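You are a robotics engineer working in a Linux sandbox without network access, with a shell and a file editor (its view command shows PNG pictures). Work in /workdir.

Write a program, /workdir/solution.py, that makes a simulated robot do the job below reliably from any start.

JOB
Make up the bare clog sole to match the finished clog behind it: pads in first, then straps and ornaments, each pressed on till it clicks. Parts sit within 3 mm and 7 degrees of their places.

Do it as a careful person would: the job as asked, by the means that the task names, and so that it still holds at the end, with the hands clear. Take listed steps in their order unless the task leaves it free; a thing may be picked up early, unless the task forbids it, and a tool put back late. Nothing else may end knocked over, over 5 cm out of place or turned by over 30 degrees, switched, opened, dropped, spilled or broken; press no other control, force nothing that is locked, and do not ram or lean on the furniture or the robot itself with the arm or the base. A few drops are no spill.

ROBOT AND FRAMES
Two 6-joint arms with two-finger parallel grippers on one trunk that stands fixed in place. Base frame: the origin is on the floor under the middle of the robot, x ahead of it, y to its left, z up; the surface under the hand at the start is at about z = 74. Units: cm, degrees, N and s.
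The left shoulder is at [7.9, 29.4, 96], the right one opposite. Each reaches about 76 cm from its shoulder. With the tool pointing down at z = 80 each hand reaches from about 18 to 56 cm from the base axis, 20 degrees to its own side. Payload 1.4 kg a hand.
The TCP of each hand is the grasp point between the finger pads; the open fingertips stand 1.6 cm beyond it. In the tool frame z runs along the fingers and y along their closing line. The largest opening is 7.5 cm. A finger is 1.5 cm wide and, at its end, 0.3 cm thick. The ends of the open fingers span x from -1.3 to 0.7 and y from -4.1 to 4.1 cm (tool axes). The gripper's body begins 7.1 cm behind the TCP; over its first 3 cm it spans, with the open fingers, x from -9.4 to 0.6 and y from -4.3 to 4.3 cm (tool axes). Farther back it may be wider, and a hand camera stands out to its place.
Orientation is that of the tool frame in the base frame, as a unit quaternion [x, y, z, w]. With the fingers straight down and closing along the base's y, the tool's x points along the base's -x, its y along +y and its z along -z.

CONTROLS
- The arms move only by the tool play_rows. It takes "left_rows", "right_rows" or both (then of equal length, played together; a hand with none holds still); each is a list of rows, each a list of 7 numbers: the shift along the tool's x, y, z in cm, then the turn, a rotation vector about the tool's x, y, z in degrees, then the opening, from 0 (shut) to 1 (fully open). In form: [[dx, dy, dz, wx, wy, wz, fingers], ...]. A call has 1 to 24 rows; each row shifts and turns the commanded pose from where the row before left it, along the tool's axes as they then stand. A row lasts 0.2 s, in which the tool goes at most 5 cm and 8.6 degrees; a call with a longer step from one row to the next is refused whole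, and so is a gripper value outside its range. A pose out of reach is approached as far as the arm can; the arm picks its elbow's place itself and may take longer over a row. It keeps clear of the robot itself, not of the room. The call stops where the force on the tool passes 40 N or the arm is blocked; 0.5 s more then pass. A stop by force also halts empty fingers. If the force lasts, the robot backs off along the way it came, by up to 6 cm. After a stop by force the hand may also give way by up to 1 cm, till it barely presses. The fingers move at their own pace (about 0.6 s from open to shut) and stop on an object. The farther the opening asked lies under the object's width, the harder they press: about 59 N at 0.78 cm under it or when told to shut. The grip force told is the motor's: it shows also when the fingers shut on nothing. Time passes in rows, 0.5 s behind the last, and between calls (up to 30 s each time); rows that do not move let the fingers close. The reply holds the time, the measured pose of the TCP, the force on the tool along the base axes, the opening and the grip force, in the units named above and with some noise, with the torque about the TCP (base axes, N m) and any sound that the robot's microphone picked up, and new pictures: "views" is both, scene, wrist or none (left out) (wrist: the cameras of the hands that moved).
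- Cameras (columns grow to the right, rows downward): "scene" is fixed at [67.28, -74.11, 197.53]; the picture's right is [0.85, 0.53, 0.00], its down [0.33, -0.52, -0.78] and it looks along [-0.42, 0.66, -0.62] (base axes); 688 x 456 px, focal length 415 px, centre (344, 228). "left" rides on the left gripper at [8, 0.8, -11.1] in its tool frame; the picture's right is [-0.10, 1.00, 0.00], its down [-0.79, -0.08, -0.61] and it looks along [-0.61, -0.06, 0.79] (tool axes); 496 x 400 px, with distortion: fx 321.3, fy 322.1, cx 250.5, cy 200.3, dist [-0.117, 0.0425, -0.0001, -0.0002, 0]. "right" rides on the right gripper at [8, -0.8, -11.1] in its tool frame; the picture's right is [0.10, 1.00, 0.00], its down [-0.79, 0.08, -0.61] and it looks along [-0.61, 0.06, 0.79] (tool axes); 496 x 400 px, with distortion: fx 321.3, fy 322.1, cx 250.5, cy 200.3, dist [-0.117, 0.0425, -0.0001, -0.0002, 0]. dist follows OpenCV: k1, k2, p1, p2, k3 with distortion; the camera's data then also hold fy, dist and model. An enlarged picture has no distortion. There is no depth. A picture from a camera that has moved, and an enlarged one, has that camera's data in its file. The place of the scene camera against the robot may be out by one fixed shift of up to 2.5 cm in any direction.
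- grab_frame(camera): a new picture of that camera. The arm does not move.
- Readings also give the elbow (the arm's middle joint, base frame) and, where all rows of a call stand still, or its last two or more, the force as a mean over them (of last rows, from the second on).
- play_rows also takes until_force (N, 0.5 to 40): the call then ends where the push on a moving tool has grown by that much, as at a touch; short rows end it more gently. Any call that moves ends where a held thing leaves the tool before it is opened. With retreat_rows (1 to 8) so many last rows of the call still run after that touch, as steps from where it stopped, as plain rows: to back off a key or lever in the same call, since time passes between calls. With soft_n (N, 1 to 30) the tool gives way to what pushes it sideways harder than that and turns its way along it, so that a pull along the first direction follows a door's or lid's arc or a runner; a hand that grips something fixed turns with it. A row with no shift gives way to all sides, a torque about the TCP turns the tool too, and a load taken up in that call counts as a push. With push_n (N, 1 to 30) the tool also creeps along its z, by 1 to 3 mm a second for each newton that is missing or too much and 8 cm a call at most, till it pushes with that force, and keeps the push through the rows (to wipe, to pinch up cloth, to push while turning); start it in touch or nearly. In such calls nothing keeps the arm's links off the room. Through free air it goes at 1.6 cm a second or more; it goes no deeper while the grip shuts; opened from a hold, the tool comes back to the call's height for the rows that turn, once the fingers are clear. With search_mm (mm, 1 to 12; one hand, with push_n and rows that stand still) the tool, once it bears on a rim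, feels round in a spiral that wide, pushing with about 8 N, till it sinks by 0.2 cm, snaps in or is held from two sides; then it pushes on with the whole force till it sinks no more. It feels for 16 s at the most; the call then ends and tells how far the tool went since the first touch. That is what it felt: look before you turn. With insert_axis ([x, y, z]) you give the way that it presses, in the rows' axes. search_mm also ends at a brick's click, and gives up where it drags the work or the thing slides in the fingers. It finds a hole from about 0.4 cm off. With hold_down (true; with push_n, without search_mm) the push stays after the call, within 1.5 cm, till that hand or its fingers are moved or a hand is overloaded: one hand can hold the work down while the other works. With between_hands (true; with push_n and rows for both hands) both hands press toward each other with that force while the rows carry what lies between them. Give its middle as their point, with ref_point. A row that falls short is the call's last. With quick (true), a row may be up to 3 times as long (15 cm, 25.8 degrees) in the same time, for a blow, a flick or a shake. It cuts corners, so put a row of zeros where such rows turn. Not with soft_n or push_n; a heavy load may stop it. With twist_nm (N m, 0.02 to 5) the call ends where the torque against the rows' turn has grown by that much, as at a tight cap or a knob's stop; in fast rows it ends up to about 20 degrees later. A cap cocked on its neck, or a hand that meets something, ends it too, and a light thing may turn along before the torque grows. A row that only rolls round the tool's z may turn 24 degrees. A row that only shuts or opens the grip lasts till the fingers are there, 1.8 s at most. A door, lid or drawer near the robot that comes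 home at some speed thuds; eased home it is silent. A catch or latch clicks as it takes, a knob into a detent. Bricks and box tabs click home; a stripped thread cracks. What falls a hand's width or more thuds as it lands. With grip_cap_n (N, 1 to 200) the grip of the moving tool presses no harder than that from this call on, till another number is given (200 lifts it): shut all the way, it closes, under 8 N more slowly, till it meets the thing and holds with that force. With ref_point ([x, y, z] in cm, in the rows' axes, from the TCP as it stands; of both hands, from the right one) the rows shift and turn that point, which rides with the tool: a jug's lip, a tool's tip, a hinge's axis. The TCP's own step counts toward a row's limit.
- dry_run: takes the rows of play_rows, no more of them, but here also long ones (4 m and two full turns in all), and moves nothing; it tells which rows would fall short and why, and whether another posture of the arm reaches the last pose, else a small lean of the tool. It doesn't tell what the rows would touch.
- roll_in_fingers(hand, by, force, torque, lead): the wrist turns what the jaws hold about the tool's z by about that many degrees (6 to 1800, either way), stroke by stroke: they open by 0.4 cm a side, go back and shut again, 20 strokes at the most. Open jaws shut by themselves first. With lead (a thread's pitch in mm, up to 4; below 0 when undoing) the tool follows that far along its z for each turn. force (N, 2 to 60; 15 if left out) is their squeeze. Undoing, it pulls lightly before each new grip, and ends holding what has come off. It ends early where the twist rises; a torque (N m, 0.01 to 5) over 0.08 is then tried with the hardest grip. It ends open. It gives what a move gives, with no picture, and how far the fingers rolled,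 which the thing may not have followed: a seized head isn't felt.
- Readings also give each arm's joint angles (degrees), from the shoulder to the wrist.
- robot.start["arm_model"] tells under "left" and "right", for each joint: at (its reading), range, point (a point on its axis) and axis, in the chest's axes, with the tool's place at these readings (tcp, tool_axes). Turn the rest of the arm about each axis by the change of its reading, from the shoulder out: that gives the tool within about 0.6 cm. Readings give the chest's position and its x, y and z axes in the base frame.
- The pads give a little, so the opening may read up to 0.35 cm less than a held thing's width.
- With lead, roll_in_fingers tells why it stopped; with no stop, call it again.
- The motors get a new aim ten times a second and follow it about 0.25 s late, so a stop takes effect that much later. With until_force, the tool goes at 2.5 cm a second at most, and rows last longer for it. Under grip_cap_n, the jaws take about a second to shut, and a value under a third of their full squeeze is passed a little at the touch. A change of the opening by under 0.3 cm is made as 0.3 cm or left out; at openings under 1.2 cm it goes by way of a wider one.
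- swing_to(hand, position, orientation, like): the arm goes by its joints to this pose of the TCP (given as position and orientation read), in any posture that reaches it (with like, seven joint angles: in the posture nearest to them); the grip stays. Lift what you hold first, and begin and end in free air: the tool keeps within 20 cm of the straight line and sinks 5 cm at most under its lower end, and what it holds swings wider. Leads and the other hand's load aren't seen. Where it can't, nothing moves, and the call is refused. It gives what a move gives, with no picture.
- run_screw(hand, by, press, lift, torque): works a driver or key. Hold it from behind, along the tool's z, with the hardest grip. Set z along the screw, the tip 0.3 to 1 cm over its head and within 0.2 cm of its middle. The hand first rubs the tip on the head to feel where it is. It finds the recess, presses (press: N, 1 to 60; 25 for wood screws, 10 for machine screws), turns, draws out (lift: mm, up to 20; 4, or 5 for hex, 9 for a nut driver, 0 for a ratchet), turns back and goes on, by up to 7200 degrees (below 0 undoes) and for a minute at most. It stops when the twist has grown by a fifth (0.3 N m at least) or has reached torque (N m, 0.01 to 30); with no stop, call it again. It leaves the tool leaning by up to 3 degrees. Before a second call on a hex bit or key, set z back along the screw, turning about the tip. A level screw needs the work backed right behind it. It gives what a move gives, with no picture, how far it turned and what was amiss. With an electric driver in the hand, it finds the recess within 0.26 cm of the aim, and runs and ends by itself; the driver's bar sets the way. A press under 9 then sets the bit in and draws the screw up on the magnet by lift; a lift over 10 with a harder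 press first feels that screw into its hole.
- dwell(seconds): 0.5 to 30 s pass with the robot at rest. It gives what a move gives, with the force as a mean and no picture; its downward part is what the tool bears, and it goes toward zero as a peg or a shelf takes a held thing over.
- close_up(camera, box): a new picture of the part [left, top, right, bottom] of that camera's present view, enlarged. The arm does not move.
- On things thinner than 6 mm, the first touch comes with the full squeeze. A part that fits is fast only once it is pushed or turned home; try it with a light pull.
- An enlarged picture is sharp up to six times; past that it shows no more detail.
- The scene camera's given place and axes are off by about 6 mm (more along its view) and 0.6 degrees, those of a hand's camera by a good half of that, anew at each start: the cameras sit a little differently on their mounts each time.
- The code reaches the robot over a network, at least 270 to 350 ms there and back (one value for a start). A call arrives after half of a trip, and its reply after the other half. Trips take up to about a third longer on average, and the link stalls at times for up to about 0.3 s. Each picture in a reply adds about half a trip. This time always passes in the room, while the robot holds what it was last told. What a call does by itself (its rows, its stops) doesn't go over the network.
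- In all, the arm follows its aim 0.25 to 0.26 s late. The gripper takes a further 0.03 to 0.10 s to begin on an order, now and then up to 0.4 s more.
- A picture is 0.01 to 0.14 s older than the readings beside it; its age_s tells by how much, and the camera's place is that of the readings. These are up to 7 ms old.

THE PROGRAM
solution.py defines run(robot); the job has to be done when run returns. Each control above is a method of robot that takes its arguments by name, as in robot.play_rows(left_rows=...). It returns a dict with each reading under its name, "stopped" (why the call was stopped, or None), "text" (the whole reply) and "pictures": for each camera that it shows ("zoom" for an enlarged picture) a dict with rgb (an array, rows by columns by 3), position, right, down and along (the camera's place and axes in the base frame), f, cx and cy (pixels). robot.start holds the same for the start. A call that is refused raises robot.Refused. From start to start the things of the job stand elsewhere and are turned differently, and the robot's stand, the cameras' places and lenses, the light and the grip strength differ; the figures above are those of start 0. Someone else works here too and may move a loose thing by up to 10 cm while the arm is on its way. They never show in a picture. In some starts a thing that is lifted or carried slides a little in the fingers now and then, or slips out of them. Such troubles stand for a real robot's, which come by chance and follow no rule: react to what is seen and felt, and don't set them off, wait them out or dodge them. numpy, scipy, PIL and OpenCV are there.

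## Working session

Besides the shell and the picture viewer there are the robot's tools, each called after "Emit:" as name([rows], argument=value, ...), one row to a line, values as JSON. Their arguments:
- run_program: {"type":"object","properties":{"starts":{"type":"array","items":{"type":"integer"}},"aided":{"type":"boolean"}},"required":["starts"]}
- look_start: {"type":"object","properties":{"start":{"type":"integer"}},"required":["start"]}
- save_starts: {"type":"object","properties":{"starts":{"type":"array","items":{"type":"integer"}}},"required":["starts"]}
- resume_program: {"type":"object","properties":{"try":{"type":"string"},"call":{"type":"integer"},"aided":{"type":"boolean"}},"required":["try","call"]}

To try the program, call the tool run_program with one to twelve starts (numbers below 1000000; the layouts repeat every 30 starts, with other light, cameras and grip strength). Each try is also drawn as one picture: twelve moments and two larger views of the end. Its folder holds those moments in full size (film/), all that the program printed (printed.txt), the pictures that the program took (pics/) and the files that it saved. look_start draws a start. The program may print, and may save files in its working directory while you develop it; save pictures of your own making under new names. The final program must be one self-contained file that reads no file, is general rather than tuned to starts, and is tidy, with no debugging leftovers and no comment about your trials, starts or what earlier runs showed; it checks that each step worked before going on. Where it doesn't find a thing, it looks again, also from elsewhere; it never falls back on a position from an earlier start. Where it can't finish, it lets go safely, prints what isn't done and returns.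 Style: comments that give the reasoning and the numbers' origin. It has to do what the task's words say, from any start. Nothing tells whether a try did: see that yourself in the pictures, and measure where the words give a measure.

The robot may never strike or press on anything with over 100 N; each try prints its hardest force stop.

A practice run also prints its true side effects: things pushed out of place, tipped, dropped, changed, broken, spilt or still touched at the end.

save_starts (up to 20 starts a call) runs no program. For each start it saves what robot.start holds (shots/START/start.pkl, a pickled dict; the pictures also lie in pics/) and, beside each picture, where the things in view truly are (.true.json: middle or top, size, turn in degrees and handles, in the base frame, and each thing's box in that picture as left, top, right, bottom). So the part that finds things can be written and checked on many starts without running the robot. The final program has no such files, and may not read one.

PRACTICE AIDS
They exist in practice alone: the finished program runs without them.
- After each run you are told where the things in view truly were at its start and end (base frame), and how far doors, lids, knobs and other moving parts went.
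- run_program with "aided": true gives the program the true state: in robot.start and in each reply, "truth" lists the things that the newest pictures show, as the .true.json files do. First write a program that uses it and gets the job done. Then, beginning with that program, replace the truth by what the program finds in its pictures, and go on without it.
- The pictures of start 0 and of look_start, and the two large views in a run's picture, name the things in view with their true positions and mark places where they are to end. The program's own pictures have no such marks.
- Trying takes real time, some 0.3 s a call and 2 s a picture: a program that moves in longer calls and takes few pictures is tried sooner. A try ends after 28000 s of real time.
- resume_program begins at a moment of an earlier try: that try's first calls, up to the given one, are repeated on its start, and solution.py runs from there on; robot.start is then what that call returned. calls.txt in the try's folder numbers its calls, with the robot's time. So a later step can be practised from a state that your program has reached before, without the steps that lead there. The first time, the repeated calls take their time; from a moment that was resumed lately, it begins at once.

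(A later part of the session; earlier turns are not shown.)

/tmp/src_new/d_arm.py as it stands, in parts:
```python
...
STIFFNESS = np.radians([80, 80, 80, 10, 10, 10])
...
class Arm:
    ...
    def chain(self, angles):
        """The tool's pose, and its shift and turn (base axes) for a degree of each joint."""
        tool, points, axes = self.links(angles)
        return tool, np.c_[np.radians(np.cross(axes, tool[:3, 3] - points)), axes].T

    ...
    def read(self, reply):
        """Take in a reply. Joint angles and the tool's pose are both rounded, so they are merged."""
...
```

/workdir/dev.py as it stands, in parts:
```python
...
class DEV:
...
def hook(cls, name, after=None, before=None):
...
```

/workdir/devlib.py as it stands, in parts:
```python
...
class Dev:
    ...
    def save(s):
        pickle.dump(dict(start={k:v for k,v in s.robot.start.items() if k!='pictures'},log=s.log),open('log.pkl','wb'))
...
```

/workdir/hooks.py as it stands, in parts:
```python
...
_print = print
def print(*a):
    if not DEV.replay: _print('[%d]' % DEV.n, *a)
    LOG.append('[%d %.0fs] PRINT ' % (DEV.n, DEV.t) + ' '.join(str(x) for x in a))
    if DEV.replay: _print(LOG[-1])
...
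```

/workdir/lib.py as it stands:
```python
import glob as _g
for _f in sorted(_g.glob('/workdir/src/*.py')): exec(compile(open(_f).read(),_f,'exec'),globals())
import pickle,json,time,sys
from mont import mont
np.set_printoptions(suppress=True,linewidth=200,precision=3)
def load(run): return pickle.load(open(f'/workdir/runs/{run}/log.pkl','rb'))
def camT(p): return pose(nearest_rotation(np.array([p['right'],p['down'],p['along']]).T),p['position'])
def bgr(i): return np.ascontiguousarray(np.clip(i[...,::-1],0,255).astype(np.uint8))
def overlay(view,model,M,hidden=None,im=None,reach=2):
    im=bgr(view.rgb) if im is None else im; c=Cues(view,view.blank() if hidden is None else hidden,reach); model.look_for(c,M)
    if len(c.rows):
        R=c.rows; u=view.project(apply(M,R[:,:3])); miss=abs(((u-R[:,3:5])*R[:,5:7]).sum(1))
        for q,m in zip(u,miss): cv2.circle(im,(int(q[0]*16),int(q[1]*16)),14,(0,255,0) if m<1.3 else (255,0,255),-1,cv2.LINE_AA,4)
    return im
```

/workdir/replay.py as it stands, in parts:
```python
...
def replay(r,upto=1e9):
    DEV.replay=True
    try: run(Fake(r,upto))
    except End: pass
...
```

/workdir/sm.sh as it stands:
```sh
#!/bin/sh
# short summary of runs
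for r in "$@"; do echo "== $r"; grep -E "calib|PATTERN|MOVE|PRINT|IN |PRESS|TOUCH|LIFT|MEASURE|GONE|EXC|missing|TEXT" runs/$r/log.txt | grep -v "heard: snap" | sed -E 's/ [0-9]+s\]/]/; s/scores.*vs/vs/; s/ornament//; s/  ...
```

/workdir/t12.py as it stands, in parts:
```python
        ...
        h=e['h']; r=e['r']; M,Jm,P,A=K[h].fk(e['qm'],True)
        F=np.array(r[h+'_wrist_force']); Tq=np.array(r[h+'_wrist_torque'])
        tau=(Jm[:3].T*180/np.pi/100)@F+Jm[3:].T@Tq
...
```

```bash
cd /workdir && cat dev.py && cat t62.py t59.py && cat t68.py | head -60
```

```text
# ============================== dev harness (not part of the final program)
import pickle, time, traceback, os, sys
np.set_printoptions(suppress=True, linewidth=200, precision=2)
class DEV:
    replies = []; fits = []; n = 0; truth = {}; job = None; t = 0; replay = False
class Rec:
    def __init__(s, robot):
        s.robot = robot; s.start = robot.start; s.Refused = getattr(robot, 'Refused', Exception); s.keep('start', {}, robot.start)
    def keep(s, name, kw, r):
        d = dict(r); DEV.t = r.get('time_s', DEV.t)
        if r.get('truth'):
            for nm in {t['name'] for t in r['truth']}: DEV.truth[nm] = [t for t in r['truth'] if t['name'] == nm]
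            DEV.fresh = {t['name'] for t in r['truth']}
        DEV.n = len(DEV.replies)
        if not DEV.replay:
            d['pictures'] = {k: {**p, 'rgb': cv2.imencode('.png', p['rgb'], [16, 1])[1]} for k, p in (r.get('pictures') or {}).items()}
        DEV.replies.append((name, kw, d))
        if name != 'start':
            for l in r.get('text', '').split('\n'):
                if l and not l.startswith(('left_', 'right_', 'time', 'chest', 'left joints', 'right joints', 'stops so far')) and name == 'play_rows': say('   TEXT', l[:200])
    def __getattr__(s, name):
        def call(**kw):
            r = getattr(s.robot, name)(**kw); s.keep(name, kw, r); return r
        return call
LOG = []
def say(*a):
    LOG.append('[%d %.0fs] ' % (DEV.n, DEV.t) + ' '.join(str(x) for x in a))
    if DEV.replay: print(LOG[-1])
TN = {'long pad': 'long clog pad', 'round pad': 'round clog pad', 'yellow strap': 'yellow clog strap', 'red strap': 'red clog strap', 'blue strap': 'blue clog strap'}
def centre(thing, place):
    if isinstance(thing, Sole): return apply(place, (0, 0, -1.7))
    return apply(place, (0, 0, (thing.height + .55) / 2 if isinstance(thing, Strap) else .45 if isinstance(thing, Ornament) else .4))
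def vs_truth(thing, place):
    nm = 'bare clog sole' if isinstance(thing, Sole) else TN.get(thing.name, thing.name); c = centre(thing, place)
    if nm not in DEV.truth: return ''
    t = min(DEV.truth[nm], key=lambda t: np.linalg.norm(c - t['centre']))
    return 'vs truth%s %s yaw %.1f/%s tilt %s' % ('' if nm in DEV.fresh else '(old)', c - t['centre'], heading(place), t['yaw'], t['tilt'])
_fit_near = fit_near
def fit_near(thing, shot, place, spread, reaches, others=()):
    f = _fit_near(thing, shot, place, spread, reaches, others); DEV.fits.append((DEV.n, thing, shot, f, shot.hidden(others) if DEV.replay else None)) if DEV.replay else None
    return f
def hook(cls, name, after=None, before=None):
    old = getattr(cls, name) if not isinstance(cls, dict) else cls[name]
    def new(*a, **k):
        if before: before(*a, **k)
        r = old(*a, **k)
        if after: after(r, *a, **k)
        return r
    if isinstance(cls, dict): cls[name] = new
    else: setattr(cls, name, new)
_run = run
def run(robot):
    t0 = time.process_time()
    try: _run(Rec(robot))
    except Exception: say('EXC', traceback.format_exc()[-1500:]); print('EXC', traceback.format_exc()[-600:])
    if not DEV.replay:
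        pickle.dump(DEV.replies, open('replies.pkl', 'wb')); open('log.txt', 'w').write('\n'.join(LOG))
    print('cpu %.0f' % (time.process_time() - t0))
def dbg(thing, shot, fit):
    if DEV.replay: DEV.fits.append((DEV.n, thing, shot, fit, shot.hidden()))
class Hybrid:
    """recorded replies up to call n, then the live robot"""
    def __init__(s, robot, run, n):
        s.R = pickle.load(open('/workdir/runs/%s/replies.pkl' % run, 'rb'))[:n + 1]; s.i = 0; s.robot = robot; s.start = s.dec(s.R[0][2]); s.Refused = robot.Refused
    def dec(s, r): return {**r, 'pictures': {k: {**p, 'rgb': cv2.imdecode(p['rgb'], 1)} for k, p in r['pictures'].items()}}
    def __getattr__(s, name):
        def call(**kw):
            s.i += 1
            if s.i < len(s.R):
                assert s.R[s.i][0] == name, ('DIVERGED', s.i, name)
                if s.i == len(s.R) - 1 and getattr(DEV, 'cut', None): DEV.cut_now = True
                return s.dec(s.R[s.i][2])
            return getattr(s.robot, name)(**kw)
        return call
def resume(run_, n):
    global run
    inner = run
    def run(robot): inner(Hybrid(robot, run_, n))
def snap(name, shot): cv2.imwrite(name + '.png', np.clip(shot.view.rgb[..., ::-1], 0, 255).astype(np.uint8))
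import pickle,sys,numpy as np
np.set_printoptions(suppress=True,linewidth=200,precision=2)
R=pickle.load(open('runs/%s/replies.pkl'%sys.argv[1],'rb'))
for i in range(int(sys.argv[2]),int(sys.argv[3])+1):
    nm,kw,d=R[i]
    side='left' if 'left_rows' in kw or kw.get('camera')=='left' else 'right'
    rows=kw.get(side+'_rows')
    print(i,nm,d.get('time_s'),side,'rows',None if rows is None else len(rows), '' if rows is None else np.sum(rows,0)[:6], d.get(side+'_position'), d.get(side+'_joint angles'), d.get(side+'_wrist_force'))
import io,contextlib,sys
run_,a,b=sys.argv[1],int(sys.argv[2]),int(sys.argv[3]); sys.argv=['x']
src=open('replay.py').read().split("if __name__")[0]; exec(src)
S=[]
def aft(r,arm,*x,**k):
    if DEV.n>=a: S.append('%d %s z %.2f aimz %.2f load %4.1f q %s aim-q %s bias %s'%(DEV.n,sys._getframe(2).f_code.co_name[:5],arm.tool()[2,3],arm.tool(arm.aim)[2,3],arm.load,arm.q,(arm.aim-arm.q),arm.bias[1:4]))
hook(Arm,'play',aft)
with contextlib.redirect_stdout(io.StringIO()): replay(run_,b)
_print('\n'.join(S))
exec(open('/workdir/lib.py').read())
rows=pickle.load(open('dryrows.pkl','rb'))
np.set_printoptions(suppress=True,precision=1,linewidth=200)
B=[moved_balls(r[0],Fingers(r[3]*7.5).balls) for r in rows]
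def sd(p,b):
    out=np.maximum(np.array([-30,-p[1],p[2]])-b[:,:3],b[:,:3]-np.array([p[0],p[1],p[3]]))
    return np.linalg.norm(np.maximum(out,0),axis=1)+np.minimum(out.max(1),0)-b[:,3]
f=lambda p:np.array([sd(p,b).min()-p[4] for b in B])
res=least_squares(f,[14,42,78,84,2],loss='cauchy',f_scale=.3); print(res.x); m=f(res.x)
print(np.percentile(m,[0,2,5,10,25,50,60,70,75,80,90,95]))
for i in np.argsort(m):
    r=rows[i]
    if m[i]>1.2 or m[i]<-.8: print('%.1f'%m[i],'ball',Fingers(r[3]*7.5).balls[sd(res.x,B[i]).argmin()],'q',r[2].round(0),'tcp',r[0][:3,3],'cam',r[4],'camgap %.1f'%r[5])
```

```bash
cd /workdir && ./sm.sh 030_start51 | cut -c1-190; ./sm.sh 030_start35 | cut -c1-190
```

```text
== 030_start51
[38] calib miss 0.10 n 13 vs truth [ 0.22 -0.52 0. ] yaw -106.9/-107.0 tilt 0
[44] PATTERN [78.35 14.93 81.73] -91.2 [('bra', 'blu', 0.0), ('bra', 'yel', 0.0), ('flo', 'red', 30.0)]
[72] MOVE long pad [ 52.65 -10.54] lean 1 right tilt 8 width 4.0 carry to [48. -4.] lean 0
[110] MOVE long pad [48.01 -3.81] lean 0 left tilt 23 width 6.2 home
[150] IN long pad True steps 6
[165] MEASURE long pad [-0.07 -0.08 0.01 0.19 -0.86 -0.81] score 0.93 vs truth [ 1. -1.19 0.45] yaw -107.0/-107.0 tilt 0
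[169] TOUCH left tilt 16 q [ 23.63 61.68 49.73 56.77 93.64 -88.17]
[188] PRESS [6, 9, 12, 15, 19, 21, 25, 1] no click 
[196] MEASURE long pad [-0.1 0.1 -0.03 -0.6 0.32 1.18] score 0.98 vs truth [ 0.45 -0.88 0.33] yaw -107.0/-106.0 tilt 0
[196] MOVE round pad [64.91 -3.88] lean 0 right tilt 47 width 4.2 carry to [48. 0.] lean 0
[264] MOVE round pad [48.16 0.2 ] lean 0 left tilt 30 width 5.0 home
[312] IN round pad True steps 9
[324] MEASURE round pad [-0.03 -0.13 0.26 0.24 0.29 0.17] score 0.98 vs truth [ 1.6 -0.77 0.26] yaw -107.0/-107.0 tilt 1
[328] TOUCH left tilt 23 q [ 0.21 55.87 64. 42.46 90.31 83.57]
[339] TEXT stopped in row 2 (left hand): the force on the tool passed its limit at 52 N (the readings are from after the stop); the commanded pose is 
[339] PRESS [6, 9, 1] no click STOPPED
[347] MEASURE round pad [-0.01 -0.06 -0.03 1.47 0.04 -0.23] score 0.85 vs truth [ 0.96 -0.75 0.23] yaw -106.6/-107.0 tilt 0
[347] MOVE yellow strap [68.14 35.4 ] lean 0 left tilt 39 width 2.0 home
[390] TEXT stopped in row 9 (left hand): the arm was blocked; the commanded pose is now the measured one
[390] PRINT The yellow strap: the arm was stopped on its way.
[402] MOVE yellow strap [47.3 19.88] lean 0 left tilt 30 width 2.0 home
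[435] IN yellow strap True steps 5
[445] PRESS [8, 12, 14, 17, 1] CLICK 
[448] MOVE red strap [63.47 43.29] lean 0 left tilt 35 width 2.0 home
[493] IN red strap True steps 11
[502] PRESS [6, 11, 12, 2] CLICK 
[505] MOVE blue strap [50.65 40.31] lean 1 left tilt 22 width 2.0 home
[549] IN blue strap True steps 19
[556] PRESS [6, 10, 13, 4] CLICK 
[559] MOVE brass [ 46.93 -11.32] lean 0 left tilt 30 width 1.7 home
[613] IN brass True steps 18
[617] PRESS [7, 8, 2] CLICK 
[620] MOVE flower [39.25 -5.17] lean 0 left tilt 39 width 2.7 home
[661] PRINT The flower : the sole was not where it had been seen.
[683] MOVE flower [43.91 11.96] lean 0 left tilt 35 width 2.7 home
[710] TEXT stopped in row 2 (left hand): the arm was blocked; the commanded pose is now the measured one
[710] GONE brass 
[713] PRINT The flower : the sole was not where it had been seen.
[734] MOVE flower [44.51 12. ] lean 0 left tilt 43 width 2.7 home
[775] IN flower True steps 11
[781] PRESS [4, 3] CLICK 
[784] MOVE brass [47.91 7.19] lean 0 left tilt 30 width 1.7 home
[827] IN brass True steps 10
[835] PRESS [6, 2] CLICK 
[839] PRINT The clog is made up.
== 030_start35
[38] calib miss 0.18 n 14 vs truth [0.09 0.25 0. ] yaw -99.7/-100.0 tilt 0
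[43] PATTERN [58.52 5.77 81.02] -90.2 [('bra', 'blu', 0.0), ('bra', 'yel', 0.0), ('flo', 'red', -30.0)]
[65] MOVE long pad [ 30.3 -16.05] lean 1 right tilt 1 width 4.0 home
[104] IN long pad True steps 10
[116] MEASURE long pad [ 0.09 -0.01 0.03 -1.02 0.58 -0.21] score 0.83 vs truth [-0.13 0.13 -0.06] yaw -99.5/-100.0 tilt 0
[121] TOUCH left tilt 0 q [46.13 41. 85.94 53.13 89.4 1.56]
[137] PRESS [7, 10, 13, 16, 18, 21, 24, 0] no click 
[145] MEASURE long pad [ 0.12 0. -0.01 -1.03 1.18 0.67] score 0.88 vs truth [0.05 0.27 0.09] yaw -99.8/-100.0 tilt 0
[145] MOVE round pad [ 39.68 -16.76] lean 0 right tilt 16 width 4.2 home
[180] IN round pad True steps 5
[195] MEASURE round pad [ 0.03 -0.05 0.08 0.28 1.98 2.23] score 0.88 vs truth [-0.06 0.37 0.02] yaw -99.8/82.0 tilt 0
[199] TOUCH left tilt 0 q [ 25.14 29.58 105.5 45.33 89.28 1.5 ]
[214] PRESS [6, 9, 11, 15, 19, 21, 23, 2] no click 
[222] MEASURE round pad [ 0.02 -0.05 0.06 0.29 1.87 2.38] score 0.93 vs truth [-0.05 0.34 0.04] yaw -99.7/82.0 tilt 0
[222] MOVE yellow strap [37.64 30.01] lean 91 left tilt 1 width 0.4 carry to [24. 20.] lean 90
[248] MOVE yellow strap [23.7 20.21] lean 90 right tilt 46 width 0.4 carry to [ 32. -12.] lean 6
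[254] TEXT right hand out of reach, approached as far as the arm can: row 5 (row 5: the arm would meet the robot's body; short by 0.6 cm and 0.0 degre
[254] PRINT The yellow strap: the arm was stopped on its way.
[258] MOVE yellow strap [24.13 20.49] lean 90 right tilt 46 width 0.4 carry to [ 32. -12.] lean 6
[319] PRINT The yellow strap: the fingers didn't come to rest beside it.
[327] MOVE yellow strap [23.79 20.33] lean 91 right tilt 47 width 0.4 carry to [ 32. -12.] lean 6
[335] TEXT right hand out of reach, approached as far as the arm can: row 3 (row 3: the arm would meet the robot's body; short by 0.4 cm and 0.0 degre
[370] MOVE yellow strap [ 31.91 -12.05] lean 0 right tilt 0 width 2.0 home
[406] IN yellow strap True steps 11
[414] PRESS [6, 8, 11, 15, 17, 0] CLICK 
[417] MOVE red strap [41.14 34.48] lean 0 left tilt 0 width 2.0 home
[449] IN red strap True steps 11
[458] PRESS [7, 8, 12, 14, 1] CLICK 
[461] MOVE blue strap [21.95 26.75] lean 0 left tilt 8 width 2.0 home
[490] IN blue strap True steps 9
[500] PRESS [6, 8, 11, 14, 17, 1] CLICK 
[503] MOVE brass [22.9 -8.26] lean 0 left tilt 0 width 1.7 home
[546] IN brass True steps 12
[549] PRESS [5, 0] CLICK 
[552] MOVE flower [ 24.42 -16.07] lean 0 right tilt 0 width 2.7 home
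[637] PRINT The flower : the fingers didn't come to rest beside it.
[643] TEXT right hand out of reach, approached as far as the arm can: row 1 (row 1: joint 4 at its end (1 is at the shoulder); short by 2.2 cm and 2.0
[643] PRINT The flower : the arm was stopped on its way.
[650] MOVE flower [ 24.08 -16.13] lean 1 right tilt 7 width 2.7 home
[657] TEXT right hand out of reach, approached as far as the arm can: row 3 (row 3: the arm would meet the robot's body; short by 0.7 cm and 0.0 degre
[658] TEXT right hand out of reach, approached as far as the arm can: row 1 (row 1: the arm would meet the robot's body; short by 0.3 cm and 0.0 degre
[659] TEXT right hand out of reach, approached as far as the arm can: row 1 (row 1: the arm would meet the robot's body; short by 0.3 cm and 0.0 degre
[660] TEXT right hand out of reach, approached as far as the arm can: row 1 (row 1: the arm would meet the robot's body; short by 0.3 cm and 0.0 degre
[700] PRINT The flower : the fingers didn't come down beside it.
[701] TEXT right hand out of reach, approached as far as the arm can: row 11 (row 11: joint 4 at its end (1 is at the shoulder); short by 2.8 cm and 4
[701] PRINT The flower : the arm was stopped on its way.
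[708] MOVE flower [ 24.1 -16.17] lean 1 left tilt 1 width 2.7 home
[713] TEXT left hand out of reach, approached as far as the arm can: row 3 (row 3: the arm would meet the robot's body; short by 1.1 cm and 0.0 degree
[713] PRINT The flower : the arm was stopped on its way.
[717] MOVE flower [ 24.52 -16.32] lean 0 left tilt 8 width 2.7 home
[756] IN flower True steps 9
[760] PRESS [5, 8, 0] CLICK 
[763] MOVE brass [21.35 4.7 ] lean 0 left tilt 0 width 1.7 home
[802] IN brass True steps 11
[807] PRESS [6, 3] CLICK 
[811] PRINT The clog is made up.
```

```bash
cd /workdir && python3 t62.py 030_start51 330 341; python3 t62.py 030_start51 386 392; python3 t62.py 030_start51 655 663;  python3 t62.py 030_start51 705 714; sed -n '/^\[6[5-9]/p;/^\[7[0-3]/p' runs/030_start51/log.txt | cut -c1-220 | grep -v "off \[" | head -70
```

```text
330 play_rows 518.0 left rows 1 [ 0.01  0.05  0.14 -0.02 -0.01  0.  ] [61.05, 25.25, 78.83] [0.5, 57.8, 0.0, 64.7, 39.7, 90.6, 84.0] [-0.6, 0.0, 1.0]
331 play_rows 519.0 left rows 1 [-0.01  0.09  0.12 -0.13  0.   -0.01] [61.1, 25.27, 78.77] [0.5, 57.8, 0.0, 64.9, 39.4, 90.6, 84.0] [-0.3, 0.6, 1.7]
332 play_rows 520.0 left rows 1 [ 0.    0.12  0.11 -0.22  0.03 -0.01] [61.02, 25.23, 78.5] [0.6, 58.0, 0.0, 65.3, 39.0, 90.7, 84.0] [-5.0, 0.2, 1.3]
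333 play_rows 521.0 left rows 1 [-0.23  0.03  0.14  0.02  0.   -0.25] [61.04, 25.45, 78.36] [0.3, 58.1, 0.0, 65.4, 38.8, 90.6, 84.0] [2.6, -0.3, 1.6]
334 play_rows 522.0 left rows 1 [-0.15  0.02  0.14  0.03  0.03 -0.16] [61.03, 25.49, 78.23] [0.3, 58.3, 0.0, 65.3, 38.8, 90.6, 84.0] [-0.6, -0.4, 1.9]
335 play_rows 523.0 left rows 1 [-0.07  0.11  0.17 -0.09  0.06 -0.08] [61.03, 25.5, 78.18] [0.3, 58.4, 0.0, 65.2, 38.8, 90.6, 84.0] [-6.9, -0.9, 1.5]
336 play_rows 524.0 left rows 1 [-0.04  0.09  0.14 -0.09  0.08 -0.04] [61.07, 25.53, 78.16] [0.2, 58.5, 0.0, 65.2, 38.7, 90.3, 84.0] [-8.7, -0.9, 3.2]
337 play_rows 525.2 left rows 2 [-0.01  1.93  1.18 -3.61 -0.4   0.35] [61.0, 25.57, 78.15] [0.2, 58.4, 0.0, 65.3, 38.8, 90.5, 84.0] [-2.9, -0.5, 5.6]
338 play_rows 526.5 left rows 2 [ 0.01  1.89  1.19 -3.61 -0.38  0.4 ] [60.91, 25.59, 78.08] [0.2, 58.5, 0.0, 65.2, 39.0, 90.4, 83.9] [-1.8, -1.0, 9.4]
339 play_rows 527.6 left rows 2 [ 0.03  1.85  1.19 -3.61 -0.36  0.45] [61.16, 25.57, 78.07] [0.2, 58.5, 0.0, 65.4, 38.1, 90.4, 84.2] [3.4, 0.6, 0.6]
340 play_rows 529.2 left rows 4 [-0.33  0.4  -3.41 -0.11  0.36  0.07] [59.44, 25.81, 80.19] [-0.1, 54.0, 0.0, 68.6, 41.4, 90.3, 83.8] [2.7, -0.5, -1.7]
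341 play_rows 531.1 left rows 5 [-0.13  1.03 -5.29 -1.48  0.28 -0.01] [57.3, 25.87, 85.54] [-0.2, 45.3, 0.0, 71.6, 47.6, 90.3, 83.8] [1.9, -0.9, -0.5]
386 play_rows 591.4 left rows 5 [ 0.  0.  0.  0.  0. -0.] [68.44, 35.78, 77.21] [-3.7, 76.0, 0.0, 34.5, 34.8, 97.1, 3.6] [-0.9, 0.2, 0.6]
387 play_rows 592.8 left rows 3 [-1.01 -0.06 -1.77  0.16  1.6  -0.13] [67.32, 35.79, 77.1] [-3.8, 80.5, 0.0, 24.2, 45.0, 97.0, 3.8] [-4.1, -0.4, -1.1]
388 play_rows 594.0 left rows 2 [ 0.  0.  0. -0. -0.  0.] [67.81, 35.7, 77.7] [-3.7, 81.4, 0.0, 21.4, 45.9, 97.0, 3.8] [7.1, -0.2, -1.7]
389 close_up None left rows None  None None None
390 play_rows 597.9 left rows 9 [  1.61   0.78 -13.64  -0.86   1.08   0.41] [59.65, 34.08, 91.09] [-2.3, 39.3, 0.0, 71.7, 34.4, 97.9, 4.8] [-6.5, 0.0, -1.0]
391 play_rows 600.7 left rows 10 [  5.41 -14.17  -6.35  11.8   23.03  23.99] [52.26, 20.17, 92.91] [12.9, 55.4, 0.0, 33.8, 82.5, 91.7, -3.1] [2.4, -0.8, 0.1]
392 play_rows 602.0 left rows 2 [ 0.  0.  0.  0.  0. -0.] [52.25, 20.17, 92.91] [12.9, 55.4, 0.0, 33.8, 82.5, 91.7, -3.1] [2.1, -0.3, 0.2]
655 play_rows 938.9 left rows 3 [-1.93  0.29 -2.81 -0.68  0.08  0.56] [40.44, -3.57, 78.02] [36.6, 58.9, 0.0, 64.0, 58.3, 53.4, -86.3] [0.4, -0.3, -1.3]
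656 play_rows 940.1 left rows 2 [ 0.  0.  0. -0.  0. -0.] [40.45, -3.58, 78.02] [36.6, 58.9, 0.0, 64.0, 58.3, 53.4, -86.3] [-0.7, 0.2, -1.8]
657 close_up None left rows None  None None None
658 play_rows 943.4 left rows 8 [  0.93  -0.9  -11.32   1.34  -0.6   -0.67] [44.62, 2.53, 87.16] [27.5, 59.3, 0.0, 42.6, 87.0, 52.9, -98.4] [8.6, -3.9, -0.4]
659 play_rows 946.2 left rows 10 [ 12.85  11.47  -7.45 -28.38   0.83 -37.91] [58.38, 14.24, 83.56] [11.0, 73.8, 0.0, 21.4, 74.5, 58.1, -61.5] [6.9, -1.2, -2.1]
660 play_rows 947.4 left rows 2 [ 0.  0.  0. -0.  0. -0.] [58.93, 14.14, 84.25] [10.9, 73.1, 0.0, 21.5, 73.5, 58.1, -61.5] [6.2, -1.5, -0.7]
661 close_up None left rows None  None None None
662 play_rows 949.5 left rows 3 [-0.87  0.62 -0.71 -0.86 -0.61  0.63] [59.63, 13.99, 86.32] [11.0, 70.4, 0.0, 22.4, 72.2, 58.1, -61.4] [0.1, 0.4, -0.3]
663 play_rows 953.0 left rows 13 [  6.02  -2.27  -9.96 -25.    20.63 -57.9 ] [52.24, 20.4, 94.69] [12.7, 47.7, 0.0, 43.9, 75.6, 91.9, -3.0] [-9.2, 2.2, -3.3]
705 play_rows 1010.4 left rows 3 [-1.57 -0.01 -2.27  0.8  -0.87  0.31] [43.88, 13.69, 77.45] [18.9, 33.6, 0.0, 112.8, 11.1, 69.9, -37.9] [-0.5, -0.3, -2.1]
706 play_rows 1011.6 left rows 2 [ 0.  0.  0.  0.  0. -0.] [43.89, 13.69, 77.45] [18.9, 33.6, 0.0, 112.8, 11.1, 69.9, -37.9] [0.1, -0.2, -0.6]
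707 close_up None left rows None  None None None
708 play_rows 1014.5 left rows 7 [ 1.23 -0.75 -9.46  1.17  0.76 -0.62] [41.04, 18.49, 85.54] [12.5, 16.3, 0.0, 116.4, 27.2, 67.0, -44.2] [-0.3, -0.8, -1.0]
709 play_rows 1018.9 left rows 18 [-10.64  14.98   3.65   6.93  -0.57  14.88] [58.18, 14.51, 86.23] [12.0, 72.7, 0.0, 16.9, 79.2, 62.3, -61.3] [2.4, -1.0, -0.9]
710 play_rows 1020.6 left rows 2 [ 0.  0.  0. -0. -0.  0.] [58.31, 14.44, 85.86] [12.0, 72.9, 0.0, 17.1, 78.5, 62.3, -61.3] [2.0, -0.9, -0.4]
711 close_up None left rows None  None None None
712 close_up None left rows None  None None None
713 close_up None left rows None  None None None
714 play_rows 1025.7 left rows 12 [  5.4   -1.3  -10.23 -24.68  15.63 -57.79] [52.09, 20.57, 95.0] [12.5, 45.0, 0.0, 48.0, 72.9, 92.0, -2.8] [-10.3, 1.4, -4.0]
[69 145s]   confirm yellow strap [64.61 59.09 75.06] REJECTED
[72 149s]   confirm yellow strap [67.92 34.85 74.03] lean 0 vs truth [ 0.14 -0.7  -0.17] yaw 100.9/-79.0 tilt 0
[72 149s] MOVE long pad [ 52.65 -10.54] lean 1 right tilt 8 width 4.0 carry to [48. -4.] lean 0
[653 936s]   settle True steps 16 [ 0.04 -0.03  0.06 -0.23 -0.34  0.01]
[654 938s]   gripped gap 2.62 of 2.70
[657 940s]   held gap 2.62 [ 0.04  0.    0.06 -0.1  -0.72 -0.03] score 0.93 vs truth [-0.04 -1.09  0.28] yaw -1.8/-92.0 tilt 0
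[661 947s]   held gap 2.62 [ 0.06 -0.01  0.05 -0.41 -0.85  0.02] score 0.86 vs truth [ 1.58 -1.18 -0.02] yaw 44.2/-46.0 tilt 1
[661 947s] PRINT The flower ornament: the sole was not where it had been seen.
[666 958s] find_sole [59.56 17.51 77.34] -106.4
[680 978s]   touch_down True load 3.8 
[680 978s]   let go, load 3.8 gap 2.62
[683 982s] MOVE flower ornament [43.91 11.96] lean 0 left tilt 35 width 2.7 home
[687 988s]   confirm flower ornament [43.88 12.29 74.11] lean 0 vs truth [ 0.23 -0.75  0.14] yaw 60.0/-30.0 tilt 0
[690 993s]   confirm flower ornament [43.89 12.19 74.08] lean 1 vs truth [ 0.26 -0.89  0.09] yaw 59.9/-30.0 tilt 0
[696 1000s]   touch_down True load 5.1 
[696 1000s]   felt z 73.99 seen 74.04
[703 1007s]   settle True steps 7 [-0.07  0.12 -0.01  0.48  0.14  0.31]
[704 1009s]   gripped gap 2.62 of 2.70
[707 1012s]   held gap 2.62 [-0.06 -0.    0.13  0.07 -1.17  0.21] score 0.87 vs truth [ 0.26 -0.89 -0.01] yaw 59.7/-30.0 tilt 1
[710 1021s]    TEXT stopped in row 2 (left hand): the arm was blocked; the commanded pose is now the measured one
[710 1021s] GONE brass ornament
[711 1021s]   confirm brass ornament [ 61.55 -20.3   73.97] REJECTED
[712 1021s]   confirm brass ornament [68.09  8.47 73.99] REJECTED
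[713 1021s]   held gap 2.62 [-0.07 -0.01  0.13 -0.05 -0.91  0.1 ] score 0.82 vs truth [ 0.75 -1.05 -0.86] yaw 44.4/-46.0 tilt 2
[713 1021s] PRINT The flower ornament: the sole was not where it had been seen.
[717 1031s] find_sole [59.58 17.46 77.31] -106.3
[720 1036s]   confirm brass ornament [47.77  7.36 74.02] lean 0 vs truth [ 0.2  -0.91 -0.03] yaw 12.9/-52.0 tilt 0
[731 1050s]   touch_down True load 3.5 
[731 1050s]   let go, load 3.5 gap 2.62
[734 1054s] MOVE flower ornament [44.51 12.  ] lean 0 left tilt 43 width 2.7 home
[738 1061s]   confirm flower ornament [44.41 12.29 74.06] lean 0 vs truth [ 0.17 -0.66  0.09] yaw 60.0/-30.0 tilt 0
```

```bash
cd /workdir && python3 - <<'E'
import pickle
R=pickle.load(open('runs/030_start35/replies.pkl','rb'))
m=R[0][2]['arm_model']['right']; print(m['range']); print(m['point'])
E
python3 t62.py 030_start35 575 590 | cut -c1-200;  python3 t62.py 030_start35 630 660 | cut -c1-200; python3 t62.py 030_start35 275 282 | cut -c1-200; python3 t62.py 030_start35 310 319 | cut -c1-200
```

```text
[[-148.0, 173.0], [-88.0, 118.0], [0.0, 0.0], [2.0, 175.0], [-88.0, 88.0], [2.0, 178.0], [-118.0, 118.0]]
[[6.0, -30.0, -4.09], [7.94, -29.52, 0.0], [7.94, -29.52, 0.0], [12.41, -28.43, 26.0], [36.89, -22.44, 24.78], [40.76, -21.5, 17.4], [36.94, -22.4, 13.85]]
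575 play_rows 920.9 right rows 1 [-0.11 -0.03  0.14  0.03 -0.26  0.03] [23.8, -15.83, 75.68] [37.4, 22.9, 0.0, 135.5, 21.0, 90.4, 7.0] [1.0, -0.7, 0.9]
576 play_rows 922.0 right rows 1 [-0.11 -0.03  0.14  0.03 -0.26  0.04] [23.8, -15.83, 75.68] [37.4, 22.9, 0.0, 135.5, 21.0, 90.4, 7.0] [0.5, 0.0, 1.8]
577 play_rows 923.1 right rows 1 [-0.11 -0.03  0.14  0.03 -0.26  0.04] [23.79, -15.83, 75.67] [37.5, 22.9, 0.0, 135.5, 21.0, 90.4, 7.0] [0.8, -0.3, 1.3]
578 play_rows 924.2 right rows 1 [-0.11 -0.04  0.14  0.05 -0.27  0.06] [23.79, -15.83, 75.67] [37.5, 22.9, 0.0, 135.5, 21.0, 90.4, 7.0] [0.4, -1.5, 0.9]
579 play_rows 925.3 right rows 1 [-0.11 -0.04  0.14  0.05 -0.27  0.06] [23.78, -15.83, 75.67] [37.5, 22.9, 0.0, 135.5, 21.0, 90.4, 7.0] [-0.1, -0.3, 0.3]
580 play_rows 926.3 right rows 1 [-0.12 -0.05  0.14  0.05 -0.28  0.06] [23.78, -15.83, 75.67] [37.5, 22.9, 0.0, 135.5, 21.0, 90.4, 7.0] [0.6, -0.9, 2.0]
581 play_rows 927.4 right rows 1 [-0.12 -0.05  0.14  0.05 -0.28  0.06] [23.78, -15.83, 75.67] [37.5, 22.9, 0.0, 135.5, 21.0, 90.4, 7.0] [1.1, -0.3, 2.5]
582 play_rows 928.5 right rows 1 [-0.11 -0.05  0.14  0.05 -0.28  0.06] [23.78, -15.83, 75.67] [37.5, 22.9, 0.0, 135.5, 21.0, 90.4, 7.0] [0.5, -1.4, 2.7]
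583 play_rows 929.6 right rows 1 [-0.11 -0.05  0.14  0.05 -0.28  0.07] [23.78, -15.83, 75.67] [37.5, 22.9, 0.0, 135.5, 21.0, 90.4, 7.0] [0.6, -1.5, 2.9]
584 play_rows 930.7 right rows 1 [-0.11 -0.05  0.14  0.05 -0.28  0.07] [23.78, -15.83, 75.67] [37.5, 22.9, 0.0, 135.5, 21.0, 90.4, 7.0] [1.1, -0.4, 3.2]
585 play_rows 931.8 right rows 1 [-0.38 -0.03 -0.36 -0.04 -0.54  0.08] [23.82, -15.89, 75.69] [37.2, 22.9, 0.0, 135.4, 21.2, 90.2, 6.9] [-0.1, -1.6, -0.4]
586 play_rows 933.0 right rows 1 [-0.14 -0.08 -0.32  0.1  -0.26  0.06] [23.8, -15.88, 75.82] [37.4, 22.7, 0.0, 135.3, 21.6, 90.4, 7.0] [1.4, 0.9, -1.4]
587 play_rows 934.0 right rows 1 [-0.27 -0.07 -0.24  0.05 -0.65  0.07] [24.01, -15.84, 75.99] [37.1, 22.4, 0.0, 135.1, 21.8, 90.4, 6.9] [1.0, 2.0, -3.4]
588 play_rows 935.3 right rows 2 [ 2.12  0.35 -2.66  0.16  5.82 -0.84] [22.15, -16.65, 78.68] [38.1, 18.3, 0.0, 133.5, 32.6, 89.9, 6.9] [0.4, -1.1, -0.5]
589 play_rows 936.4 right rows 1 [-0.16 -0.02  0.11  0.   -0.64  0.14] [22.21, -16.56, 78.7] [38.1, 18.3, 0.0, 133.4, 32.5, 89.9, 7.0] [-0.4, -1.5, -0.8]
590 play_rows 937.4 right rows 1 [-0.15 -0.02  0.11  0.02 -0.64  0.14] [22.45, -16.5, 78.63] [37.8, 18.3, 0.0, 133.5, 31.9, 89.9, 7.0] [1.8, 1.4, -1.9]
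630 play_rows 981.0 right rows 1 [ 0.18 -0.05  0.14 -0.    0.41  0.11] [24.08, -16.06, 77.19] [36.9, 19.4, 0.0, 135.3, 24.0, 90.7, 6.7] [-1.1, -0.1, 1.3]
631 play_rows 982.1 right rows 1 [ 0.12  0.18  0.13 -0.56  0.23 -0.04] [24.15, -15.97, 77.14] [36.7, 19.5, 0.0, 135.4, 23.7, 90.5, 6.7] [-0.5, 1.4, 1.1]
632 play_rows 983.2 right rows 1 [ 0.19  0.31  0.13 -0.58  0.34 -0.39] [24.04, -15.91, 77.09] [37.1, 19.5, 0.0, 135.4, 23.6, 90.5, 6.7] [0.8, -0.4, 0.2]
633 play_rows 984.3 right rows 1 [ 0.16  0.27  0.13 -0.46  0.28 -0.37] [23.67, -15.78, 76.91] [37.3, 19.9, 0.0, 135.6, 23.4, 89.8, 6.7] [1.2, 0.6, 0.3]
634 play_rows 985.4 right rows 1 [-0.04 -0.14  0.14  0.4  -0.11  0.1 ] [23.72, -15.82, 76.73] [37.3, 20.3, 0.0, 135.6, 23.1, 90.0, 6.7] [-0.9, -0.9, 2.1]
635 play_rows 986.7 right rows 2 [ 1.39  0.3  -3.31 -0.05  4.49 -0.33] [21.76, -16.69, 79.5] [38.3, 16.5, 0.0, 133.5, 34.7, 89.5, 6.9] [0.1, -1.5, -2.2]
636 play_rows 988.5 right rows 5 [ 0.  0.  0.  0. -0.  0.] [21.77, -16.68, 79.5] [38.3, 16.5, 0.0, 133.5, 34.7, 89.5, 6.9] [0.2, -0.4, -2.3]
637 play_rows 990.2 right rows 4 [ 1.52  0.09 -6.42  0.47  4.47 -0.89] [21.16, -16.97, 85.91] [38.6, 9.5, 0.0, 125.4, 53.8, 89.3, 6.6] [-0.1, -0.3, -1.2]
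638 play_rows 991.9 right rows 4 [ 1.59 -0.07 -4.7   0.45  5.34 -0.34] [20.74, -17.34, 90.96] [38.6, 8.1, 0.0, 116.2, 69.3, 89.2, 6.2] [-1.7, -1.3, -1.5]
639 play_rows 995.4 right rows 13 [  3.89 -25.36  -9.11  -3.53  -9.16  34.47] [26.16, -40.83, 100.69] [-21.8, 1.7, 0.0, 97.5, 83.3, 94.0, -19.1] [2.6, -0.2, 0.4]
640 play_rows 999.1 left rows 14 [-14.   -31.23   1.49   0.34   0.91  39.39] [30.57, 8.92, 95.9] [39.6, 22.0, 0.0, 83.2, 75.6, 88.7, 2.7] [0.6, -0.4, -0.6]
641 play_rows 1000.4 left rows 2 [ 0.  0.  0.  0. -0.  0.] [30.53, 8.84, 95.88] [39.7, 22.0, 0.0, 83.2, 75.6, 88.7, 2.7] [-0.3, 1.1, -0.8]
642 play_rows 1004.5 left rows 14 [ 15.81  30.34  -1.42  -1.38  -1.27 -39.38] [26.26, 40.99, 97.3] [-24.4, -0.3, 0.0, 106.5, 73.8, 89.9, -22.1] [0.2, -0.2, 1.4]
643 play_rows 1005.6 right rows 13 [ -0.34  25.13   3.63  -0.81  -1.76 -38.17] [26.45, -39.0, 102.01] [-17.1, 1.8, 0.0, 94.7, 87.1, 94.5, -16.8] [-2.5, 0.8, -2.0]
644 play_rows 1007.7 right rows 6 [-0.09 -1.94  4.99 -3.   -5.88  2.8 ] [26.18, -41.09, 97.32] [-24.2, -1.0, 0.0, 107.1, 73.1, 90.9, -21.2] [0.3, 1.6, -1.2]
645 play_rows 1011.4 left rows 14 [-13.61 -31.25   1.52   0.78   1.72  39.2 ] [30.58, 9.06, 96.01] [39.4, 21.5, 0.0, 83.6, 75.4, 88.6, 2.6] [-1.8, 1.6, -1.1]
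646 play_rows 1012.7 left rows 2 [ 0.  0.  0.  0. -0.  0.] [30.58, 9.06, 96.01] [39.4, 21.5, 0.0, 83.5, 75.4, 88.6, 2.6] [-1.6, 2.3, -1.0]
647 play_rows 1016.8 left rows 14 [ 15.79  30.23  -1.46  -1.48  -1.28 -39.2 ] [26.15, 40.99, 97.29] [-24.6, -0.5, 0.0, 106.7, 73.8, 89.9, -22.0] [1.2, 1.2, 0.5]
648 play_rows 1020.3 right rows 13 [  0.18  24.97   3.92  -1.55  -0.17 -38.18] [20.65, -18.3, 93.19] [37.9, -8.4, 0.0, 123.3, 64.5, 89.8, 2.5] [0.3, -0.7, -0.2]
649 play_rows 1021.5 right rows 2 [ 0.  0.  0.  0.  0. -0.] [20.65, -18.29, 93.19] [37.9, -8.4, 0.0, 123.3, 64.5, 89.8, 2.5] [0.3, -1.1, 0.5]
650 close_up None right rows None  None None None
651 play_rows 1025.6 right rows 7 [-2.49 -0.44  6.83  0.77 -7.19  5.89] [23.09, -16.96, 86.39] [36.6, -3.4, 0.0, 134.5, 41.8, 90.9, 6.7] [-0.1, 1.2, -0.8]
652 play_rows 1026.9 right rows 2 [ 0.  0.  0.  0. -0.  0.] [23.08, -16.96, 86.39] [36.6, -3.4, 0.0, 134.5, 41.8, 90.9, 6.7] [0.9, 1.3, 0.7]
653 close_up None right rows None  None None None
654 play_rows 1029.8 right rows 6 [ 0.08  0.19  7.98 -0.   -0.59 -0.94] [23.8, -16.37, 78.49] [36.9, 10.7, 0.0, 142.0, 19.5, 91.0, 6.6] [-1.1, 0.6, -0.2]
655 play_rows 1031.0 right rows 2 [ 0.  0.  0.  0. -0.  0.] [23.8, -16.37, 78.49] [36.9, 10.7, 0.0, 142.0, 19.4, 91.0, 6.6] [0.1, 0.8, -0.3]
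656 close_up None right rows None  None None None
657 play_rows 1033.4 right rows 3 [ 0.94  0.43  2.46 -0.37  0.95  0.31] [23.46, -16.4, 76.83] [37.2, 14.2, 0.0, 143.3, 15.1, 90.9, 7.0] [1.0, -0.2, 1.2]
658 play_rows 1034.4 right rows 1 [ 0.17 -0.02  0.24  0.02  0.18 -0.  ] [23.46, -16.41, 76.83] [37.2, 14.2, 0.0, 143.3, 15.1, 90.9, 7.0] [0.6, -0.2, 1.9]
659 play_rows 1035.5 right rows 1 [ 0.16 -0.02  0.24  0.02  0.18 -0.  ] [23.45, -16.41, 76.82] [37.2, 14.2, 0.0, 143.3, 15.1, 90.9, 7.0] [0.3, 0.1, 1.6]
660 play_rows 1036.6 right rows 1 [ 0.16 -0.02  0.24  0.02  0.17 -0.  ] [23.45, -16.42, 76.82] [37.2, 14.2, 0.0, 143.4, 15.1, 90.9, 7.0] [0.1, -0.2, 2.2]
275 play_rows 490.3 right rows 1 [-0.14  0.23 -0.05 -0.14 -0.02 -0.03] [20.54, 19.01, 77.2] [70.5, 42.6, 0.0, 108.4, -16.7, 78.6, -8.2] [-0.2, 0.3, -1.5]
276 play_rows 491.4 right rows 1 [-0.1   0.01 -0.1   0.06  0.03  0.14] [20.52, 19.1, 77.48] [70.5, 42.2, 0.0, 108.3, -16.6, 78.6, -8.2] [0.5, -2.4, -1.8]
277 play_rows 492.7 right rows 2 [ 1.02 -0.04  0.61  0.12  0.98  0.2 ] [20.6, 19.23, 77.55] [70.5, 42.3, 0.0, 108.0, -16.5, 78.6, -8.2] [-0.2, -1.7, 1.7]
278 play_rows 493.8 right rows 1 [ 0.11  0.02 -0.11  0.04  0.37  0.19] [20.59, 19.23, 77.56] [70.5, 42.3, 0.0, 108.0, -16.4, 78.7, -8.0] [-0.1, -2.4, 0.0]
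279 play_rows 494.9 right rows 1 [ 0.12  0.01 -0.08  0.04  0.31  0.06] [20.58, 19.24, 77.58] [70.5, 42.3, 0.0, 108.0, -16.4, 78.7, -8.0] [0.8, -0.5, -0.3]
280 play_rows 495.9 right rows 1 [ 0.14  0.   -0.07  0.04  0.34  0.06] [20.59, 19.24, 77.57] [70.5, 42.3, 0.0, 108.0, -16.4, 78.7, -8.0] [-0.3, -0.9, 0.6]
281 play_rows 497.0 right rows 1 [ 0.14  0.   -0.07  0.04  0.34  0.06] [20.58, 19.23, 77.56] [70.5, 42.3, 0.0, 108.0, -16.4, 78.7, -8.0] [-0.3, -0.5, 0.0]
282 play_rows 498.1 right rows 1 [ 0.14  0.   -0.07  0.04  0.34  0.06] [20.58, 19.23, 77.56] [70.5, 42.3, 0.0, 108.0, -16.4, 78.7, -8.0] [1.3, 0.0, 1.3]
310 play_rows 529.1 right rows 1 [-0.23 -0.06 -0.07  0.17 -0.62 -0.18] [20.63, 18.99, 77.1] [70.4, 42.8, 0.0, 107.7, -15.7, 78.6, -8.0] [0.6, 1.7, -0.9]
311 play_rows 530.2 right rows 1 [-0.21 -0.05 -0.08  0.14 -0.45 -0.14] [20.71, 19.0, 77.31] [70.3, 42.5, 0.0, 107.8, -15.8, 78.8, -8.0] [1.0, 2.5, -2.1]
312 play_rows 531.2 right rows 1 [-0.08  0.   -0.12 -0.01 -0.09 -0.06] [20.69, 19.09, 77.43] [70.4, 42.4, 0.0, 107.8, -15.8, 78.7, -8.3] [1.1, 3.1, -0.8]
313 play_rows 532.5 right rows 2 [ 0.18 -0.02  0.84 -0.04  0.19  0.31] [20.73, 19.27, 77.51] [70.4, 42.5, 0.0, 107.8, -16.4, 78.8, -8.2] [-1.9, -2.1, 1.3]
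314 play_rows 533.6 right rows 1 [ 0.08  0.04 -0.13 -0.05  0.27  0.21] [20.72, 19.33, 77.54] [70.5, 42.5, 0.0, 107.6, -16.3, 78.8, -8.2] [-1.5, -4.9, 1.3]
315 play_rows 534.7 right rows 1 [ 0.14  0.04 -0.07 -0.06  0.33  0.22] [20.73, 19.34, 77.56] [70.5, 42.5, 0.0, 107.6, -16.3, 78.8, -8.2] [-0.1, -0.7, 1.0]
316 play_rows 535.8 right rows 1 [ 0.14  0.04 -0.07 -0.06  0.33  0.22] [20.7, 19.3, 77.53] [70.5, 42.5, 0.0, 107.6, -16.1, 78.8, -8.1] [-0.8, -2.2, -0.2]
317 play_rows 537.1 right rows 2 [-0.63 -0.09  0.33  0.2  -1.41 -0.35] [20.85, 19.72, 77.84] [70.5, 42.6, 0.0, 107.2, -16.7, 78.8, -8.0] [-0.6, -2.4, 1.1]
318 play_rows 539.0 right rows 5 [ 0.  0.  0. -0. -0. -0.] [20.85, 19.73, 77.84] [70.5, 42.6, 0.0, 107.2, -16.7, 78.8, -8.0] [0.0, -3.3, 1.3]
319 play_rows 540.7 right rows 4 [-0.48 -0.18 -3.06 -0.16 -0.88 -0.39] [20.83, 18.12, 79.48] [69.8, 37.6, 0.0, 112.1, -17.2, 78.3, -8.3] [1.1, 2.9, -0.9]
```

```bash
cd /workdir && cp -r src src_030 && cat replay.py && cat > t69.py <<'E'
import io,contextlib,sys
run_=sys.argv[1]; sys.argv=['x']
src=open('replay.py').read().split("if __name__")[0]; exec(src)
S=[]
def aft(r,arm,*x,**k):
    tool,rates=arm.chain(arm.q)
    F=-np.array(r[arm.side+'_wrist_force']); T=-np.array(r[arm.side+'_wrist_torque'])
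    lead=(np.degrees(rates[:3]).T@F/100+rates[3:].T@T)/STIFFNESS
    S.append(np.r_[DEV.n,arm.aim-arm.q,lead,arm.q,arm.load,bool(arm.stopped)])
hook(Arm,'play',aft)
with contextlib.redirect_stdout(io.StringIO()):
    try: replay(run_,10000)
    except BaseException as e: pass
np.save('/tmp/lead_%s.npy'%run_,np.array(S)); _print(run_,len(S))
E
nproc; for r in 030_start35 030_start51 030_start52 030_start46 030_start48 030_start57; do timeout 560 python3 t69.py $r & done; wait
```

```text
"""python3 replay.py RUN  : run the current src offline on the recorded replies; import for DEV.fits / show()"""
exec(open('/workdir/lib.py').read())
for _f in('dev.py','hooks.py'): exec(compile(open('/workdir/'+_f).read(),_f,'exec'),globals())
class End(BaseException): pass
def dec(r): return {**r,'pictures':{k:{**p,'rgb':cv2.imdecode(p['rgb'],1)} for k,p in r['pictures'].items()}}
class Fake:
    class Refused(Exception): pass
    def __init__(s,run,upto): s.R=pickle.load(open(f'/workdir/runs/{run}/replies.pkl','rb')); s.start=dec(s.R[0][2]); s.i=0; s.upto=upto
    def __getattr__(s,name):
        def call(**kw):
            s.i+=1
            if s.i>=len(s.R) or s.i>s.upto: raise End
            if s.R[s.i][0]!=name: print('DIVERGED at',s.i,name,s.R[s.i][0]); raise End
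            return dec(s.R[s.i][2])
        return call
def replay(r,upto=1e9):
    DEV.replay=True
    try: run(Fake(r,upto))
    except End: pass
def show(calls,out='v/a.png',cols=3,scale=1,best=True):
    ims=[];labs=[]
    for n in calls:
        F=[f for f in DEV.fits if f[0]==n]
        if not F:
            ims.append(bgr(list(DEV.replies[n][2]['pictures'].values())[0]['rgb']));labs.append(n);continue
        im=bgr(F[0][2].view.rgb); by={}
        for f in F:
            k=id(f[1]) if best else id(f)
            if k not in by or f[3].count>=by[k][3].count*.9: by[k]=f
        for _,thing,shot,f,hid in by.values(): overlay(shot.view,thing,f.pose,hid,im)
        ims.append(im); labs.append('%d '%n+' '.join('%.2f'%f[3].score for f in by.values()))
    cv2.imwrite(out,mont(ims,cols,scale,labs))
if __name__=='__main__':
    calls=[int(c) for c in sys.argv[2:]]
    if calls:
        import io,contextlib
        with contextlib.redirect_stdout(io.StringIO()): replay(sys.argv[1],max(calls))
        show(calls)
    else: replay(sys.argv[1])
2
030_start35 723
030_start57 543
030_start51 751
030_start48 532
030_start46 572
030_start52 1176
```

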